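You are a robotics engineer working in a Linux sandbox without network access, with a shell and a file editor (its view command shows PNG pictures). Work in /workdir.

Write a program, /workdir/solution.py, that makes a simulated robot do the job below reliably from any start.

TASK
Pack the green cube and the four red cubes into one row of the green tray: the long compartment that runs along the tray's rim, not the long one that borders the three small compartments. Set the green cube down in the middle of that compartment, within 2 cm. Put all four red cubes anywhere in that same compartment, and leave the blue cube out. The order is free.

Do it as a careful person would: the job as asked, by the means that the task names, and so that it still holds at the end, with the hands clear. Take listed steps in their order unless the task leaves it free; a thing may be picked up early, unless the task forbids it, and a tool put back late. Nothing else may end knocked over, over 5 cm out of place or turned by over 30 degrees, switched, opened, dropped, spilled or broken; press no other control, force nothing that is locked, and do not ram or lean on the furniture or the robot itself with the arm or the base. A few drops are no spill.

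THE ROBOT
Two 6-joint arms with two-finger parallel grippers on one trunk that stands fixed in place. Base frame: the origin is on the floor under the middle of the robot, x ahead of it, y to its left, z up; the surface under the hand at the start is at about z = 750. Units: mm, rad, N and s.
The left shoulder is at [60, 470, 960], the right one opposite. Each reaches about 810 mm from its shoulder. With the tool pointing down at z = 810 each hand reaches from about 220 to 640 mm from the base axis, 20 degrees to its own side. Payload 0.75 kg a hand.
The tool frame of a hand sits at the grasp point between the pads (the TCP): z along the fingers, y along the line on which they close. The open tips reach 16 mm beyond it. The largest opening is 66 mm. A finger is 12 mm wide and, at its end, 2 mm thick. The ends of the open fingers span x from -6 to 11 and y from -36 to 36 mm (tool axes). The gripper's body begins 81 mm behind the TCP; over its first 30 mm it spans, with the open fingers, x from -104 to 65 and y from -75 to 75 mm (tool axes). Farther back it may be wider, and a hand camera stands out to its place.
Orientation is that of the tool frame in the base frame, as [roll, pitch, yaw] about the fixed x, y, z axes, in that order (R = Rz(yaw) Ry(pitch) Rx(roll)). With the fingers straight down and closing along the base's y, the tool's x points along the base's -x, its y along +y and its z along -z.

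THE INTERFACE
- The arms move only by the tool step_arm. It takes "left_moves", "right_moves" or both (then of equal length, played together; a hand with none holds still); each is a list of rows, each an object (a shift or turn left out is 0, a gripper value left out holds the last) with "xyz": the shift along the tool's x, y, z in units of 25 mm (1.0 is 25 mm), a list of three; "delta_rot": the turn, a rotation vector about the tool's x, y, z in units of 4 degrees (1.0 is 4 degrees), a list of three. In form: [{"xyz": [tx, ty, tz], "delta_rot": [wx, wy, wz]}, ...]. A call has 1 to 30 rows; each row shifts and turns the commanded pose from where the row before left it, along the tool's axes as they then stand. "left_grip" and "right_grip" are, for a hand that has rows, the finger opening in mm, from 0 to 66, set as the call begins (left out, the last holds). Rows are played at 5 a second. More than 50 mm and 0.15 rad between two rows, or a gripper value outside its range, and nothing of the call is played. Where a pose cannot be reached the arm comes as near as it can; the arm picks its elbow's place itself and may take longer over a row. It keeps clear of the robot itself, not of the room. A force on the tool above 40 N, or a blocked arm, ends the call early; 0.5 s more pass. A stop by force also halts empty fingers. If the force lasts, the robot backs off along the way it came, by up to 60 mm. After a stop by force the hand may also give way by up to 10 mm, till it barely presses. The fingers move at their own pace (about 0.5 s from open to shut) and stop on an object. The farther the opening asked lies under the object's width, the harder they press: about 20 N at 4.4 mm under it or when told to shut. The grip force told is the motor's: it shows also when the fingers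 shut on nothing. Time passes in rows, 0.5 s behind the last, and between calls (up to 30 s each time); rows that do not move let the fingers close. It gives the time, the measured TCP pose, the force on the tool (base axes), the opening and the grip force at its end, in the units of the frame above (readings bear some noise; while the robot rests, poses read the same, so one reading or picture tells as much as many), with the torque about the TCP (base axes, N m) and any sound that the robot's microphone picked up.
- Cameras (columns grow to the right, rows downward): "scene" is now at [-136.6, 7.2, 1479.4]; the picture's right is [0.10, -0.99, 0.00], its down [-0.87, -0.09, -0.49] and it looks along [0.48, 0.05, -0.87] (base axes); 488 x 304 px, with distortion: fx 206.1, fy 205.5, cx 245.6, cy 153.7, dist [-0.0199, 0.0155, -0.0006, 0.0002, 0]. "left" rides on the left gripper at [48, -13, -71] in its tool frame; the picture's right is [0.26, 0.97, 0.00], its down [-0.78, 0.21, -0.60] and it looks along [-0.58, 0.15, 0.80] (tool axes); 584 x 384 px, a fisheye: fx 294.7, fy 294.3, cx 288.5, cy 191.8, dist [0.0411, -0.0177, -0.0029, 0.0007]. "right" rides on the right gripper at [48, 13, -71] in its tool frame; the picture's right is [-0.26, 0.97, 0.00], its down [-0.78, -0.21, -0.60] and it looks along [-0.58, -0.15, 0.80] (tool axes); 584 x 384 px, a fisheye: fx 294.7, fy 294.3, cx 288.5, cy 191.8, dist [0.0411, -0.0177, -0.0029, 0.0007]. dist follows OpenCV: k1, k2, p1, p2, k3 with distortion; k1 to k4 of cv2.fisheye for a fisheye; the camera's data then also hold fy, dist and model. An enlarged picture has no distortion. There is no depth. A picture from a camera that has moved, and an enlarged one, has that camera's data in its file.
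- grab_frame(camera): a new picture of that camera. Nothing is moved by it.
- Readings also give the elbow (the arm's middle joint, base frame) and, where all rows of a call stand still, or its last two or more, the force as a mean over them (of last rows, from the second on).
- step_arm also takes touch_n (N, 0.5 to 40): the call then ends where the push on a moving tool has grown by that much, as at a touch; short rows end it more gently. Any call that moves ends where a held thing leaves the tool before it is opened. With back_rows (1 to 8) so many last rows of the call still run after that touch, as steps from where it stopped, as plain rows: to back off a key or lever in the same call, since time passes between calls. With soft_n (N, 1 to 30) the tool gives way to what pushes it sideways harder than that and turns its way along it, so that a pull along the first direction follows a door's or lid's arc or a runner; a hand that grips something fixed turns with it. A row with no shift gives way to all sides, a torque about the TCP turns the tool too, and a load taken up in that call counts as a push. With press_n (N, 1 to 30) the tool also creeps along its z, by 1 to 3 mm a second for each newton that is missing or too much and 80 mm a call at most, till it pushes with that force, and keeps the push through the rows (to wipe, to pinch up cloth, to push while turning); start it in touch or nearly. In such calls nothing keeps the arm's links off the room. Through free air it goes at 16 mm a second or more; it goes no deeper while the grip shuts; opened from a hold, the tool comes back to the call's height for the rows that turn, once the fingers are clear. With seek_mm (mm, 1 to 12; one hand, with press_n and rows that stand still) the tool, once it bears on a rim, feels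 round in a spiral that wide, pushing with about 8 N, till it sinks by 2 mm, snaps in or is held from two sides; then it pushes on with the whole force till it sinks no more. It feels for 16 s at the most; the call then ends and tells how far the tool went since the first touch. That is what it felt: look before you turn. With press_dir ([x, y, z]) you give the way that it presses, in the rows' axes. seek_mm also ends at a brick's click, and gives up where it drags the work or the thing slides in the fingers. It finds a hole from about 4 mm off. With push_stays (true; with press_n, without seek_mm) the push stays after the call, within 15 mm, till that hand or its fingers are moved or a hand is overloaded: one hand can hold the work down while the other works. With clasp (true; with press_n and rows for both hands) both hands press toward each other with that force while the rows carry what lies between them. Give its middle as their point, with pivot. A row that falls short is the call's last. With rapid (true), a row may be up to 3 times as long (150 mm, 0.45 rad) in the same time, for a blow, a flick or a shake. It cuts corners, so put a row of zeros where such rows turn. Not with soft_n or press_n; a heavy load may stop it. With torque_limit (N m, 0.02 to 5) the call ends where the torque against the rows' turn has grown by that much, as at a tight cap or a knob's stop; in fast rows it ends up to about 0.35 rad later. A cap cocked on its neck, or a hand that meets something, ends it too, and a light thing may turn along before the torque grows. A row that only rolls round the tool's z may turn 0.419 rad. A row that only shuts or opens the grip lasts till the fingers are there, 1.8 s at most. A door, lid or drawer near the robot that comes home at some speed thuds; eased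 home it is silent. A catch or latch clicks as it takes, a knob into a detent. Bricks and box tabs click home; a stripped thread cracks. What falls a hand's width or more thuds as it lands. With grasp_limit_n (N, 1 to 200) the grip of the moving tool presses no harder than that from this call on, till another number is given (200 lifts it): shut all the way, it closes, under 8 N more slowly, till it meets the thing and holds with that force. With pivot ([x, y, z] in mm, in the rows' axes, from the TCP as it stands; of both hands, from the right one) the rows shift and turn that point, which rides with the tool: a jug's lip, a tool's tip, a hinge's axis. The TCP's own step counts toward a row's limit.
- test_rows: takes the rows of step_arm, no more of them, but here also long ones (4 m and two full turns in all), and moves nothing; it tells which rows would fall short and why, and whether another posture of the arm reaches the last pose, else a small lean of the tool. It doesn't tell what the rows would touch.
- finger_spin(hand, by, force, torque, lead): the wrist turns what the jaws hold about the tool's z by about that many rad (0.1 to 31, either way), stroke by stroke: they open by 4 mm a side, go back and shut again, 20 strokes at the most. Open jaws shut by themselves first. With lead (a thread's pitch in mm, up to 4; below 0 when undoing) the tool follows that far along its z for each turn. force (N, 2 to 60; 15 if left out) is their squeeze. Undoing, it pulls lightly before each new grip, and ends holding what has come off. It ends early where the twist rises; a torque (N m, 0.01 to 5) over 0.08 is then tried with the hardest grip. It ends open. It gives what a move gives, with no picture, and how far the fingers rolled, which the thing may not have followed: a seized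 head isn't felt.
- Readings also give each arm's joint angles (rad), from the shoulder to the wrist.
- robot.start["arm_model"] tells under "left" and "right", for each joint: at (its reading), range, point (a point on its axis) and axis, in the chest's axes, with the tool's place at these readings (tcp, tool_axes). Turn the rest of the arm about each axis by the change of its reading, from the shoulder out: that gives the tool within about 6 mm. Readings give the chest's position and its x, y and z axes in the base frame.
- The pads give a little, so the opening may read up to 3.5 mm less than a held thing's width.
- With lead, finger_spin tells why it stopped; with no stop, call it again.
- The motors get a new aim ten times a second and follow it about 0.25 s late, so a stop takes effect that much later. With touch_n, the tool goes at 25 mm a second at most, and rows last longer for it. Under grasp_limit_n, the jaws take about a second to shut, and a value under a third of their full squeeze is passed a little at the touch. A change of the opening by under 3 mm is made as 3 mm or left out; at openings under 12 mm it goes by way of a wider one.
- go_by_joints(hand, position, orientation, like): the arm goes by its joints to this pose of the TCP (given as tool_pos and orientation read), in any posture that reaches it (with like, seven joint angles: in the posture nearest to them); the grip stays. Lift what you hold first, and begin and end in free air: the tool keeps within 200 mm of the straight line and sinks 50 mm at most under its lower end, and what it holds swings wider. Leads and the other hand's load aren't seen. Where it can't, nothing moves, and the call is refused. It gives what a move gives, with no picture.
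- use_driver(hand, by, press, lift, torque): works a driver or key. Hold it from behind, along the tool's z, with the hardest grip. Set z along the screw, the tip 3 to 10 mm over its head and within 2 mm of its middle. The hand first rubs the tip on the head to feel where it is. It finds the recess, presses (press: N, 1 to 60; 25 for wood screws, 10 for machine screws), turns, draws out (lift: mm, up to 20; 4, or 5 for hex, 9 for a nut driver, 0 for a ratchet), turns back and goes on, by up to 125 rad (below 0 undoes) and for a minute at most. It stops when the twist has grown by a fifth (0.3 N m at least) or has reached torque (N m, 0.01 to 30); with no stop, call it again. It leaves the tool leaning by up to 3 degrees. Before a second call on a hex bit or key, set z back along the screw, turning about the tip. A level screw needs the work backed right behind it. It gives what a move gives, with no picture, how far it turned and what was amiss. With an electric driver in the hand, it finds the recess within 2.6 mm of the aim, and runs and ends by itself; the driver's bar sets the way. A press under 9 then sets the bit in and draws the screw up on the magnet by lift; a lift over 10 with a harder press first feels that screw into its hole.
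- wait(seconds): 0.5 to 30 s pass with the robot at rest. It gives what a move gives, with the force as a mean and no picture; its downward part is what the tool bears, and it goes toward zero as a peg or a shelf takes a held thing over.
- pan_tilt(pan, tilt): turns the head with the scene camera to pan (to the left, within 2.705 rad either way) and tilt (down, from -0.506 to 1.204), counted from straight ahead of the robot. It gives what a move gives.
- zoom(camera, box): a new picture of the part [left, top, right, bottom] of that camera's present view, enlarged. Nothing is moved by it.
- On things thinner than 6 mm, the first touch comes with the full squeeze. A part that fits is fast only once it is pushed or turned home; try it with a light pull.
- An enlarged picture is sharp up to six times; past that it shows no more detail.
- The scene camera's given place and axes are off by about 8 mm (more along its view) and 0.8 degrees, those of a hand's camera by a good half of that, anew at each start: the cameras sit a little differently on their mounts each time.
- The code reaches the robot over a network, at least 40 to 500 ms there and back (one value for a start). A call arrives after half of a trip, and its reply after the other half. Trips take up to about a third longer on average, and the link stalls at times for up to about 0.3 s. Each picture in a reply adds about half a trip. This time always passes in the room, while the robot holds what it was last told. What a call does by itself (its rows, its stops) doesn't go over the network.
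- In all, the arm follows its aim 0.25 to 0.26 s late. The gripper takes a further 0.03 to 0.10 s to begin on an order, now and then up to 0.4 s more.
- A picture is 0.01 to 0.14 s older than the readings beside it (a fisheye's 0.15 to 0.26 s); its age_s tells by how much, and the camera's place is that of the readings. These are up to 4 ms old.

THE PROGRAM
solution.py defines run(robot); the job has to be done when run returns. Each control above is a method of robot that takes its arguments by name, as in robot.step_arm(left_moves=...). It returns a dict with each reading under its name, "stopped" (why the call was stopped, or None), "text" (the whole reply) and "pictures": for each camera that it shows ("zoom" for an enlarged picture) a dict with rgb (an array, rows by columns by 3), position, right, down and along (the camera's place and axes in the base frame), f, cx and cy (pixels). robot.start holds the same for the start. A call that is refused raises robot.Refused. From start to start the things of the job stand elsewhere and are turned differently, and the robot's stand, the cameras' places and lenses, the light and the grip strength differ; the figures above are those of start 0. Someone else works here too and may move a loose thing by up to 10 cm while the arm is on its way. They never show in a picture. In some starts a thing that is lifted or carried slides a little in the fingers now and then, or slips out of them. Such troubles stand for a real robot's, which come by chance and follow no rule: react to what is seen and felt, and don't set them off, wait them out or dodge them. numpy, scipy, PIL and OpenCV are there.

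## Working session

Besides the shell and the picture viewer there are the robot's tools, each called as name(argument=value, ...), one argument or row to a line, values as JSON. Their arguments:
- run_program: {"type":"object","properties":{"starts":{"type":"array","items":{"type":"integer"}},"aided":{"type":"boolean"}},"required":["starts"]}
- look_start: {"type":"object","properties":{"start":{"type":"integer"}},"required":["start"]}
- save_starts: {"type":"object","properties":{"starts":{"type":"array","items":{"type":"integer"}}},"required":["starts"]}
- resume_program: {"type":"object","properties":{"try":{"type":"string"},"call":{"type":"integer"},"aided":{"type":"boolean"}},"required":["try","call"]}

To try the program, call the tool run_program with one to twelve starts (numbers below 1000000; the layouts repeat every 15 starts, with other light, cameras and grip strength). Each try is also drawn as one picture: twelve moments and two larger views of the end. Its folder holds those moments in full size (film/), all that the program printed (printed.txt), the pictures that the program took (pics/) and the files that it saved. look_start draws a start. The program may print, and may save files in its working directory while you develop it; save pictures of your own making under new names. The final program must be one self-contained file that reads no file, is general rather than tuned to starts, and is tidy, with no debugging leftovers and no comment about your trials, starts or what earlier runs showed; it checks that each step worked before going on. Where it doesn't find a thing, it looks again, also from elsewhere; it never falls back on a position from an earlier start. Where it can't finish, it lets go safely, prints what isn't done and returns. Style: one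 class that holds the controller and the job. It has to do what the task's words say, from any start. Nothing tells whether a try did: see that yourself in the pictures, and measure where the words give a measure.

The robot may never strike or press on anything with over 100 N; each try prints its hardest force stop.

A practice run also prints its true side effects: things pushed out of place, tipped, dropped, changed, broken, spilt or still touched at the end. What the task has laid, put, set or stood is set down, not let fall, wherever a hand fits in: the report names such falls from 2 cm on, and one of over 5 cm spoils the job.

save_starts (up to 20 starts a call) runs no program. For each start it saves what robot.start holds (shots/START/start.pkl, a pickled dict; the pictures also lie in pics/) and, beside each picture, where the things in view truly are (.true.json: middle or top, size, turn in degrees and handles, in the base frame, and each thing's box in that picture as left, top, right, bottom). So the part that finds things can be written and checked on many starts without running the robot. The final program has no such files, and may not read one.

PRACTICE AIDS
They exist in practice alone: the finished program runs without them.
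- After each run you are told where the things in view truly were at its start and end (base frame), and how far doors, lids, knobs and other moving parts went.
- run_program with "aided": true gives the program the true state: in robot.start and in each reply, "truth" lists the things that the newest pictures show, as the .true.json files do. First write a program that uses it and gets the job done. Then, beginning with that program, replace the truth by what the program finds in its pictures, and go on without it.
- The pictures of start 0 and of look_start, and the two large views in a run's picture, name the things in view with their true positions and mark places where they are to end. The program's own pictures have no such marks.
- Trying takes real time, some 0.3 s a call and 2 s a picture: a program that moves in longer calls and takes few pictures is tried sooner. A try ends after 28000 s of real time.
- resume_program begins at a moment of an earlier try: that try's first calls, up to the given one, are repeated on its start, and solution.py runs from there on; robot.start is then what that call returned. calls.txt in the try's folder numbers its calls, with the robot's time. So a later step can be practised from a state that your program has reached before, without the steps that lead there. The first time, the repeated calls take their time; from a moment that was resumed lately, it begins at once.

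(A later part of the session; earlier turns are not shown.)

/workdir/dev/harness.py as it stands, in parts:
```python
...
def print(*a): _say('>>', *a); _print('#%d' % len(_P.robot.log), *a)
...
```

```bash
cd /workdir && grep -n -B12 -A6 '>> Setback' runs/006_start2/trace.txt runs/006_start14/trace.txt -h| cut -c1-220; grep -h -E 'SURVEY|PICK|PUT' runs/006_start2/trace.txt | cut -c1-220
```

```text
46-        mv#61 r [ 463.4 -173.1  792.2] miss [2.2 2.2 1.3] [ 0.3 -0.3 -0.2] F [5.8 1.6 5.8] w 65.7
47-        mv#62 r [ 463.4 -173.1  782.2] miss [-1.1  1.1  0.4] [ 0.  -0.1  0.4] F [5.5 1.1 4.7] w 65.7
48-        mv#63 r [ 463.4 -173.1  773.2] miss [-2.8  0.1 -1.8] [-0.1  0.5  0. ] F [-3.8 -2.3  6.4] w 65.7
49-        mv#64 r [ 463.4 -173.1  773.2] miss [-0.5 -1.7 -2.6] [-0.2  0.1 -0.1] F [-9.9 -3.   4.9] w 65.7
50-        mv#65 r [ 463.4 -173.1  773.2] miss [-0.5 -1.7 -2.6] [-0.2  0.3 -0.1] F [-12.3  -6.    3.3] w 65.7
51-        mv#66 r [ 463.4 -173.1  773.2] miss [-0.2 -0.5 -1.7] [ 0.1  0.4 -0.4] F [-7.8 -4.4  2.3] w 65.7
52-    grip#67 0 -> 28.9 32.6 [ 463.2 -172.9  771.6]
53-        mv#68 r [ 463.2 -172.9  781.6] miss [ -2.2  -0.7 -10.2] [-0.2  0.9 -0.1] F [ 0.3 -0.2 -6.4] w 28.9
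54-        mv#69 r [ 463.2 -172.9  793.6] miss [-0.5 -0.3 -5.6] [-0.3  0.5 -0.1] F [  8.7   3.7 -10.1] w 28.9
55-        mv#70 r [ 463.2 -172.9  809.6] miss [1.6 0.2 0.9] [ 0.  -0.2 -0.2] F [11.4  5.8 -8.8] w 28.9
56-        mv#71 r [ 463.2 -172.9  843. ] miss [-2.3 -0.2 -1.1] [-0.   0.1  0.3] F [ 7.3  3.9 -9.3] w 28.9
57-  PUT final right@[370.6  69.6] hd178 lean-35 op38.0 c4.7
58:>> Setback: the right arm doesn't get to its goal
59-        mv#85 r [ 290. -280.  850.] miss [-0.4  0.7  3.3] [ 0.1 -0.3  0.2] F [12.   9.6 -4.8] w 28.9
60-SURVEY#90 t=114 tray [448.8 119. ] 88.1 g[ 247.6 -221.3] r[ 460.7 -206.7] rT[-104.8   76.3] r[ 461.3 -246.4] b[ 607.2 -220.1]
61-  PUT relay right@[260. -80.] hd-30 lean-35 op56.0 c0.9
62-        mv#92 r [265.  -82.9 841.2] miss [ 0.2 -2.6  0.2] [-0.3 -0.  -0.1] F [-12.3 -14.    1.6] w 28.9
63-      fit#93 red [-0.4 -0.   1.7] [ 0.1  1.2 -0.1] r21/27
64-      load [0.4 0.  8.3]
--
131-        mv#169 r [ 460.3 -212.1  774.2] miss [-0.5 -0.2 -2.7] [-0.1  0.1  0.1] F [-13.1  -4.4   1.1] w 65.7
132-        mv#170 r [ 460.3 -212.1  774.2] miss [-0.4 -0.4 -2.8] [-0.2  0.2 -0.2] F [-6.  -2.4 -1. ] w 65.7
133-    grip#171 0 -> 28.9 33.6 [ 460.1 -213.   771.3]
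134-        mv#172 r [ 460.1 -213.   781.3] miss [ -2.3  -1.2 -10. ] [-0.3  0.8 -0.1] F [ 4.4  2.5 -7.5] w 28.9
135-        mv#173 r [ 460.1 -213.   793.3] miss [-2.2 -1.1 -4.6] [-0.3  0.8  0.2] F [ -3.4  -0.3 -10.7] w 28.9
136-        mv#174 r [ 460.1 -213.   809.3] miss [1.2 0.3 0.8] [ 0.3 -0.3 -0.3] F [ 3.   1.7 -8.5] w 28.9
137-        mv#175 r [ 460.1 -213.   843. ] miss [-1.6 -1.9 -1.6] [-0.3 -0.  -0.1] F [ -2.1  -2.  -10. ] w 28.9
138-  PUT final right@[370.4  65.5] hd-2 lean24 op34.0 c6.0
139-        mv#178 r [366.4  65.7 846.1] miss [1.2 4.5 1. ] [ 0.1 -0.5  0.3] F [-1.3 -5.7  2.6] w 28.9
140-      fit#179 red [1.7 0.  0.2] [-0.1 -0.3 -0.3] r32/41
141-      load [-1.7 -0.   9.8]
142-      fit#179 tray [-0.3  4.4  2.7] [ 0.6 -0.7 -0.1] t47/48 g0/0 r31/42 r42/42 r22/22 b0/0
143:>> Setback: the right arm was stopped: stopped in row 3 (right hand): the force on the tool passed its limit at 40 N (the readings are from after the stop); the commanded pose is now the measured one
144-        mv#181 r [357.4  59.3 803.1] miss [-0.2 -1.  -9.9] [-0.4  0.1 -0. ] F [ 8.6 19.4 -3.3] w 28.9
145-        mv#182 r [357.4  59.3 815.1] miss [ -1.5  -4.7 -10.5] [-1.6  0.7 -0.1] F [ 4.   8.7 -7.3] w 28.9
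146-        mv#183 r [357.4  59.3 831.1] miss [ 0.2 -0.1  0.6] [ 0.4 -0.2 -0.1] F [ 4.9  9.5 -6.4] w 28.9
147-        mv#184 r [357.4  59.3 843. ] miss [-0.7 -0.1 -1.1] [-0.1  0.2  0.3] F [-0.6 -2.3 -8.3] w 28.9
148-        mv#187 r [ 290. -280.  850.] miss [-0.9 -1.3  0.7] [ 0.  -0.1  0.1] F [11.6 10.6 -5.9] w 28.9
149-SURVEY#192 t=252 tray [448.8 119. ] 88.1 g[ 247.6 -221.3] r[ 461.3 -246.5] rT[-106.9   75.8] rT[52.8 77.5] b[ 607.2 -220.1]
--
128-        mv#145 l [472.2 110.9 843. ] miss [ 1.   0.5 -0.4] [-0.   0.  -0.2] F [-0.3  0.6 -7.7] w 28.9
129-  PUT final left@[341.7 294.8] hd-89 lean0 op34.0 c1.3
130-        mv#147 l [341.7 294.8 847. ] miss [0.4 0.4 1.2] [-0.5 -0.4 -0.3] F [10.9 -7.3 -3.7] w 28.9
131-      fit#148 red [-3.8 -0.   0.2] [ 0.1 -0.2 -0.4] r30/40
132-      load [3.8 0.1 9.8]
133-      fit#148 tray [0.7 0.2 0.4] [ 0.3  0.4 -0.1] t18/21 g32/42 r23/23 r29/34 r20/25 b0/0
134-        mv#149 l [341.4 291.  824.9] miss [ 3.9 -0.3  9.9] [-1.1 -1.3 -0.2] F [ 3.4 -0.7  5.8] w 28.9
135-        mv#150 l [341.4 291.  824.9] miss [-0.9  0.9 -1. ] [0.1 0.1 0.2] F [1.3 1.  5.4] w 28.9
136-      fit#151 red [ 0.  0. -0.] [ 0.1 -0.1 -0.2] r32/42
137-      load [3.8 0.  9.9]
138-      fit#151 tray [-0.2  0.3 -0.4] [ 0.  -0.2  0. ] t5/6 g32/36 r22/22 r32/33 r10/22 b15/15
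139-      fit#151 tray [-0.3  0.4 -0.4] [ 0.1 -0.2  0. ] t5/6 g32/36 r21/21 r32/33 r10/22 b15/15
140:>> Setback: the tray one is not where it was
141-        mv#152 l [340.4 291.8 833.8] miss [-3.9  1.7 -9.8] [0.6 1.2 0.2] F [-3.6  3.1 -6.3] w 28.9
142-        mv#153 l [340.4 291.8 843. ] miss [-1.1  0.9 -2.6] [ 0.6  0.6 -0. ] F [ -0.9   0.9 -10.1] w 28.9
143-        mv#156 l [290. 520. 850.] miss [ 1.6  0.1 -0.1] [-0.6  0.   0.3] F [ 7.8  0.3 -6.6] w 28.9
144-SURVEY#161 t=224 tray [444.6 372.7] -179.1 gT[ 2.6 77.4] r[475.1  74.7] rT[-51.7  75.9] rT[53.3 78.1] b[618.2 144.4]
145-  PUT final left@[549.7 297.8] hd-89 lean0 op34.0 c1.3
146-        mv#164 l [549.8 294.  847. ] miss [ 1.3 -0.9 -1.1] [ 0.3 -0.4  0.2] F [-19.    8.6   0.1] w 28.9
SURVEY#13 t=14 tray [448.8 119. ] 88.1 g[ 247.7 -221.3] r[ 462.9 -284.3] r[ 464.  -168.7] r[ 461.6 -206.4] r[ 461.3 -246.7] b[ 607.2 -220.2]
  PICK red right@[ 462.9 -284.3] hd92 lean12 op66.0 c0.1
  PUT final right@[369.   21.6] hd-2 lean12 op38.0 c1.8
SURVEY#52 t=67 tray [448.8 119. ] 88.1 g[ 247.6 -221.3] rT[-104.8   76.3] r[ 464.  -168.7] r[ 461.3 -246.6] r[ 461.6 -206.4] b[ 607.2 -220.1]
  PICK red right@[ 464.  -168.7] hd-99 lean-35 op66.0 c0.8
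  PUT final right@[370.6  69.6] hd178 lean-35 op38.0 c4.7
SURVEY#90 t=114 tray [448.8 119. ] 88.1 g[ 247.6 -221.3] r[ 460.7 -206.7] rT[-104.8   76.3] r[ 461.3 -246.4] b[ 607.2 -220.1]
  PUT relay right@[260. -80.] hd-30 lean-35 op56.0 c0.9
SURVEY#113 t=143 tray [448.8 119. ] 88.1 g[ 247.6 -221.3] r[ 460.6 -206.6] rT[-104.8   76.3] r[257.7 -80.5] r[ 461.3 -246.5] b[ 607.2 -220.1]
  PICK red left@[257.7 -80.5] hd-118 lean12 op66.0 c0.7
  PUT final left@[374.1 173.5] hd-2 lean12 op43.0 c0.1
SURVEY#155 t=201 tray [448.7 119. ] 88.1 g[ 247.6 -221.3] r[ 460.6 -206.7] rT[-104.8   76.3] r[ 461.3 -246.5] rT[52.8 77.4] b[ 607.2 -220.1]
  PICK red right@[ 460.6 -206.7] hd90 lean24 op66.0 c0.4
  PUT final right@[370.4  65.5] hd-2 lean24 op34.0 c6.0
SURVEY#192 t=252 tray [448.8 119. ] 88.1 g[ 247.6 -221.3] r[ 461.3 -246.5] rT[-106.9   75.8] rT[52.8 77.5] b[ 607.2 -220.1]
  PUT relay right@[260.  80.] hd120 lean24 op56.0 c1.0
SURVEY#220 t=290 tray [448.7 119. ] 88.1 g[ 247.6 -221.3] r[ 461.3 -246.5] rT[-106.9   75.8] r[269.6  84.8] rT[52.8 77.5] b[ 607.2 -220.1]
  PICK red left@[269.6  84.8] hd-151 lean0 op66.0 c0.2
  PUT final left@[370.6  69.6] hd-2 lean0 op43.0 c0.2
SURVEY#263 t=350 tray [448.8 119. ] 88.1 g[ 247.6 -221.3] r[ 461.3 -246.5] rT[-106.9   75.8] rT[-53.1  77.6] rT[52.8 77.5] b[ 607.2 -220.1]
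  PICK green right@[ 247.6 -221.3] hd18 lean-12 op66.0 c0.1
  PUT relay right@[260. -80.] hd-15 lean-12 op56.0 c0.3
SURVEY#301 t=399 tray [448.8 119. ] 88.1 g[263.8 -80. ] r[ 461.3 -246.5] rT[-106.9   75.8] rT[-53.1  77.6] rT[52.8 77.5] b[ 607.2 -220.1]
  PICK green left@[263.8 -80. ] hd-105 lean12 op66.0 c0.5
  PUT final left@[372.3 121.5] hd-2 lean12 op34.0 c1.0
SURVEY#345 t=458 tray [448.8 119. ] 88.1 gT[ 5.6 78.5] r[ 461.3 -246.5] rT[-106.9   75.8] rT[-53.1  77.6] rT[52.7 77.5] b[ 607.2 -220.1]
  PICK red right@[ 461.3 -246.5] hd91 lean12 op66.0 c0.1
  PUT relay right@[260.  40.] hd120 lean12 op56.0 c0.8
SURVEY#389 t=514 tray [448.8 118.9] 88.1 gT[ 5.6 78.5] rT[-106.9   75.8] r[266.3  38.8] rT[-53.1  77.6] rT[52.7 77.5] b[ 607.2 -220.1]
  PICK red left@[266.3  38.8] hd-151 lean0 op66.0 c0.2
  PUT final left@[375.8 225.4] hd-2 lean0 op34.0 c1.3
SURVEY#432 t=572 tray [448.8 119. ] 88.1 gT[ 5.6 78.5] rT[-106.9   75.8] rT[-53.1  77.6] rT[108.8  78.5] rT[52.9 77.5] b[ 607.2 -220.2]
```

View /workdir/runs/006_start2/film.png

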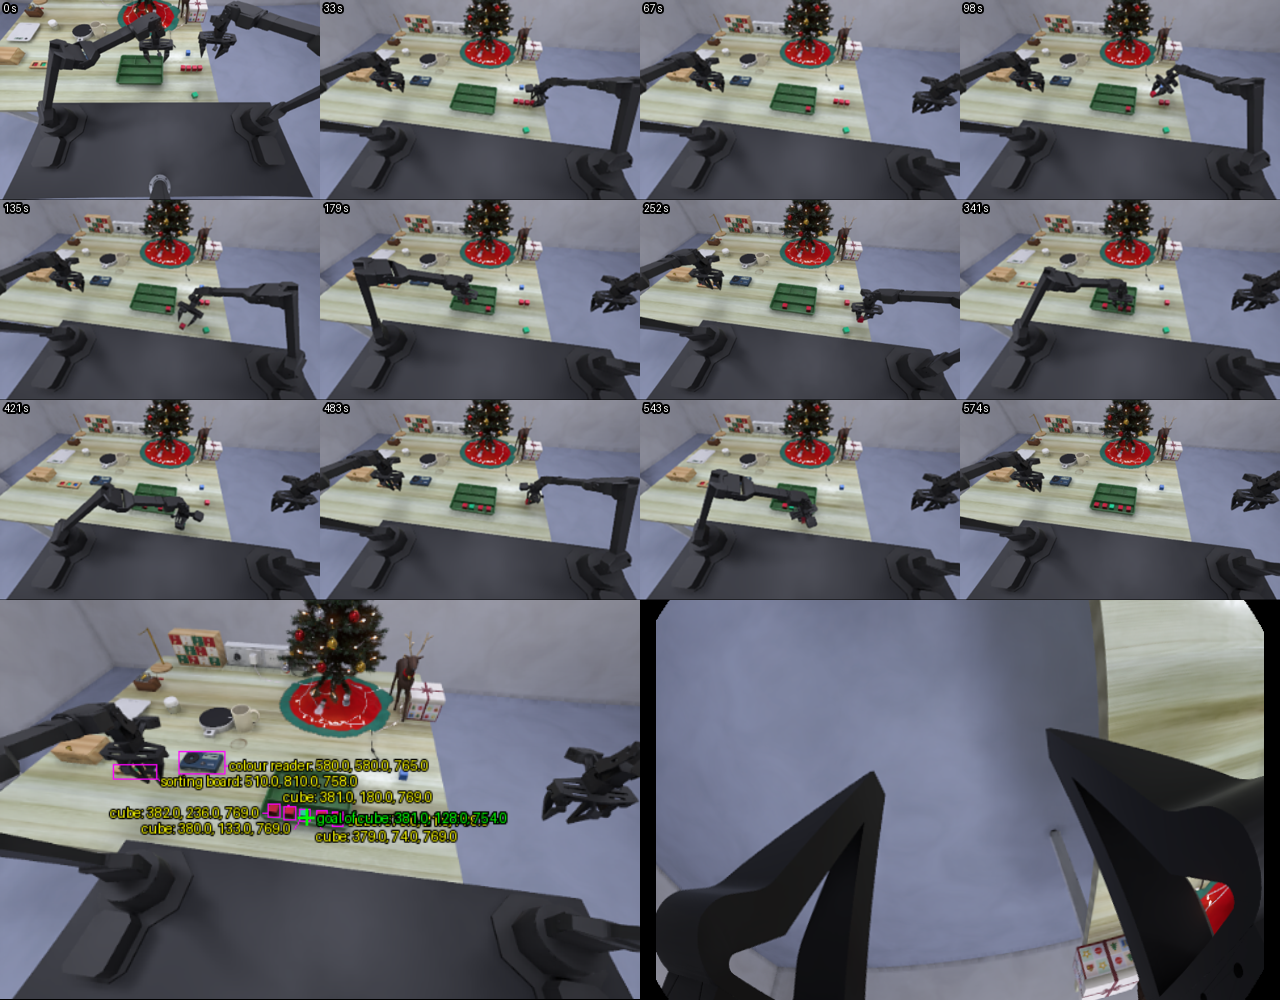

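```bash
cd /workdir/dev && cat > showlog.py <<'E'
from prog import *
import pickle,sys
np.set_printoptions(suppress=True, precision=2, linewidth=200)
st,L=pickle.load(open(f'../runs/{sys.argv[1]}/log.pkl','rb'))
for i in range(int(sys.argv[2]),int(sys.argv[3])+1):
    name,kw,r=L[i-1]
    if name!='step_arm': print(i,name); continue
    h='left' if 'left_moves' in kw else 'right'
    print(i,h,len(kw[h+'_moves']),np.sum([m['xyz'] for m in kw[h+'_moves']],0)*25,r[h+'_tool_pos'],r[h+'_joint angles'],r[h+'_wrist_force'],r[h+'_grip_width'],r['stopped'])
    if len(sys.argv)>4: print('    ',r['text'][:int(sys.argv[4])])
E
python3 showlog.py 006_start2 71 84; python3 showlog.py 006_start2 176 181;  python3 showlog.py 006_start2 75 75 900; python3 showlog.py 006_start2 180 180 1500
```

```text
71 right 3 [ 17.35  -1.06 -27.07] [469.2, -165.0, 837.5] [0.445, 0.559, 0.0, 1.656, 0.775, 0.792, 1.52] [7.3, 3.9, -9.3] 28.9 None
72 right 7 [29.23 -4.47 18.19] [458.4, -132.2, 857.6] [0.489, 0.731, 0.0, 1.253, 0.623, 1.276, 1.206] [-20.0, -10.8, 1.3] 28.9 None
73 right 7 [23.89 16.94 18.9 ] [447.1, -98.9, 855.8] [0.592, 1.103, 0.0, 0.541, 0.497, 1.841, 0.939] [-28.2, -19.6, 0.1] 28.9 None
74 right 7 [10.33 31.69 10.39] [444.1, -92.9, 857.4] [0.616, 1.232, 0.0, 0.271, 0.489, 1.993, 0.927] [-2.8, -1.5, 1.8] 28.9 None
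75 right 7 [ 7.17 32.86  8.86] [441.4, -94.7, 849.2] [0.62, 1.23, 0.0, 0.305, 0.48, 1.983, 0.901] [1.6, -0.8, 0.2] 28.9 None
76 right 7 [ 7.15 33.45  6.74] [439.3, -94.1, 851.0] [0.625, 1.234, 0.0, 0.291, 0.473, 1.997, 0.894] [-11.7, -8.4, 0.8] 28.9 None
77 right 7 [ 6.28 33.44  6.39] [438.3, -93.9, 855.6] [0.627, 1.232, 0.0, 0.279, 0.475, 2.011, 0.88] [-12.2, -8.7, 3.6] 28.9 None
78 right 7 [ 4.87 34.64  7.  ] [437.9, -93.4, 854.3] [0.632, 1.244, 0.0, 0.258, 0.468, 2.019, 0.869] [1.0, 0.9, 1.5] 28.9 None
79 right 7 [ 4.57 34.65  6.5 ] [434.5, -95.0, 844.4] [0.635, 1.248, 0.0, 0.29, 0.459, 2.011, 0.852] [-8.3, -6.6, -1.6] 28.9 None
80 right 7 [ 4.85 35.05  3.87] [431.8, -95.3, 839.4] [0.639, 1.239, 0.0, 0.323, 0.45, 1.997, 0.822] [17.3, 12.1, -3.6] 28.9 None
81 right 7 [ 4.36 35.17  2.41] [431.5, -93.3, 850.5] [0.644, 1.241, 0.0, 0.278, 0.449, 2.028, 0.82] [-10.8, -8.3, 1.2] 28.9 None
82 right 7 [ 2.47 34.79  4.08] [430.7, -93.0, 850.4] [0.648, 1.246, 0.0, 0.267, 0.447, 2.033, 0.808] [6.3, 3.8, 2.3] 28.9 None
83 right 7 [ 1.86 34.74  3.89] [427.6, -94.6, 839.4] [0.651, 1.243, 0.0, 0.312, 0.435, 2.014, 0.777] [1.3, 0.3, -3.6] 28.9 None
84 right 7 [  85.64 -137.25   26.99] [339.6, -229.6, 847.0] [0.665, 0.333, 0.0, 1.88, 0.094, 1.063, 0.559] [14.2, 11.1, -4.8] 28.9 None
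176 right 7 [-93.76  54.3   33.91] [435.1, -93.8, 854.5] [0.759, 0.503, 0.0, 1.616, 0.122, 0.623, -0.339] [-5.5, -7.0, -4.4] 28.9 None
177 right 7 [-40.8   93.72  17.81] [407.9, 7.9, 864.1] [1.035, 0.707, 0.0, 1.222, -0.365, 0.887, 0.805] [-10.9, -21.2, 0.6] 28.9 None
178 right 5 [13.96 69.88  6.9 ] [381.5, 77.3, 850.4] [1.169, 1.22, 0.0, 0.274, -0.424, 1.499, 1.141] [-1.3, -5.7, 2.6] 28.9 None
179 grab_frame
180 right 3 [13.66 -8.4  23.28] [372.3, 61.2, 793.9] [1.169, 1.169, 0.0, 0.557, -0.421, 1.354, 1.206] [-3.4, -7.6, -0.4] 28.9 stopped in row 3 (right hand): the force on the tool passed its limit at 40 N (the readings are from after the stop); the commanded pose is now the measured one
181 right 2 [-3.91 -1.06 -9.14] [372.1, 60.2, 794.0] [1.169, 1.168, 0.0, 0.557, -0.421, 1.358, 1.204] [8.6, 19.4, -3.3] 28.9 None
75 right 7 [ 7.17 32.86  8.86] [441.4, -94.7, 849.2] [0.62, 1.23, 0.0, 0.305, 0.48, 1.983, 0.901] [1.6, -0.8, 0.2] 28.9 None
     clock: 102.4
left_tool_pos: [297.3, 520.5, 972.6]
left_orientation: [-3.138, 0.007, -3.141]
left_wrist_force: [-0.1, 0.6, -0.5]
left_moment: [0.0, 0.01, 0.01]
left_grip_width: 65.9
left_grip_force: 0.1
left_joint angles: [-0.213, -0.342, 0.0, 2.218, 0.005, 1.26, -0.215]
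left_elbow: [17.2, 461.1, 1263.2]
right_tool_pos: [441.4, -94.7, 849.2]
right_orientation: [3.101, -0.597, 2.983]
right_wrist_force: [1.6, -0.8, 0.2]
right_moment: [0.16, -0.05, -0.07]
right_grip_width: 28.9
right_grip_force: 33.4
right_joint angles: [0.62, 1.23, 0.0, 0.305, 0.48, 1.983, 0.901]
right_elbow: [307.0, -294.1, 1003.8]
right hand out of reach, approached as far as the arm can: row 1 (row 1: joint 2 at its end (1 is at the shoulder); short by 5.0 mm and 0.087 rad)
right joints allow a turn about the tool's z of: [2.094, -3.84]
chest position: [-0.3, 0.0, 959.8]
chest axes: [[1.0, 0.0, 0.0], [0.0, 1.0, 0.0], [0.
180 right 3 [13.66 -8.4  23.28] [372.3, 61.2, 793.9] [1.169, 1.169, 0.0, 0.557, -0.421, 1.354, 1.206] [-3.4, -7.6, -0.4] 28.9 stopped in row 3 (right hand): the force on the tool passed its limit at 40 N (the readings are from after the stop); the commanded pose is now the measured one
     clock: 242.0
left_tool_pos: [310.2, 527.8, 976.6]
left_orientation: [3.117, -0.004, 3.136]
left_wrist_force: [3.1, 0.7, 2.3]
left_moment: [-0.06, 0.3, 0.04]
left_grip_width: 42.8
left_grip_force: 0.0
left_joint angles: [-0.208, -0.295, 0.0, 2.164, -0.024, 1.272, -0.206]
left_elbow: [29.7, 464.0, 1264.1]
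right_tool_pos: [372.3, 61.2, 793.9]
right_orientation: [-3.03, 0.405, -3.077]
right_wrist_force: [-3.4, -7.6, -0.4]
right_moment: [-0.1, 0.0, -0.04]
right_grip_width: 28.9
right_grip_force: 33.2
right_joint angles: [1.169, 1.169, 0.0, 0.557, -0.421, 1.354, 1.206]
right_elbow: [177.0, -194.0, 1021.9]
right joints allow a turn about the tool's z of: [1.745, -4.189]
chest position: [-0.3, 0.0, 959.8]
chest axes: [[1.0, 0.0, 0.0], [0.0, 1.0, 0.0], [0.0, 0.0, 1.0]]
head pan, tilt: [0.12, 0.901]
stops so far: 1, the hardest at 40 N
stopped in row 3 (right hand): the force on the tool passed its limit at 40 N (the readings are from after the stop); the commanded pose is now the measured one
```

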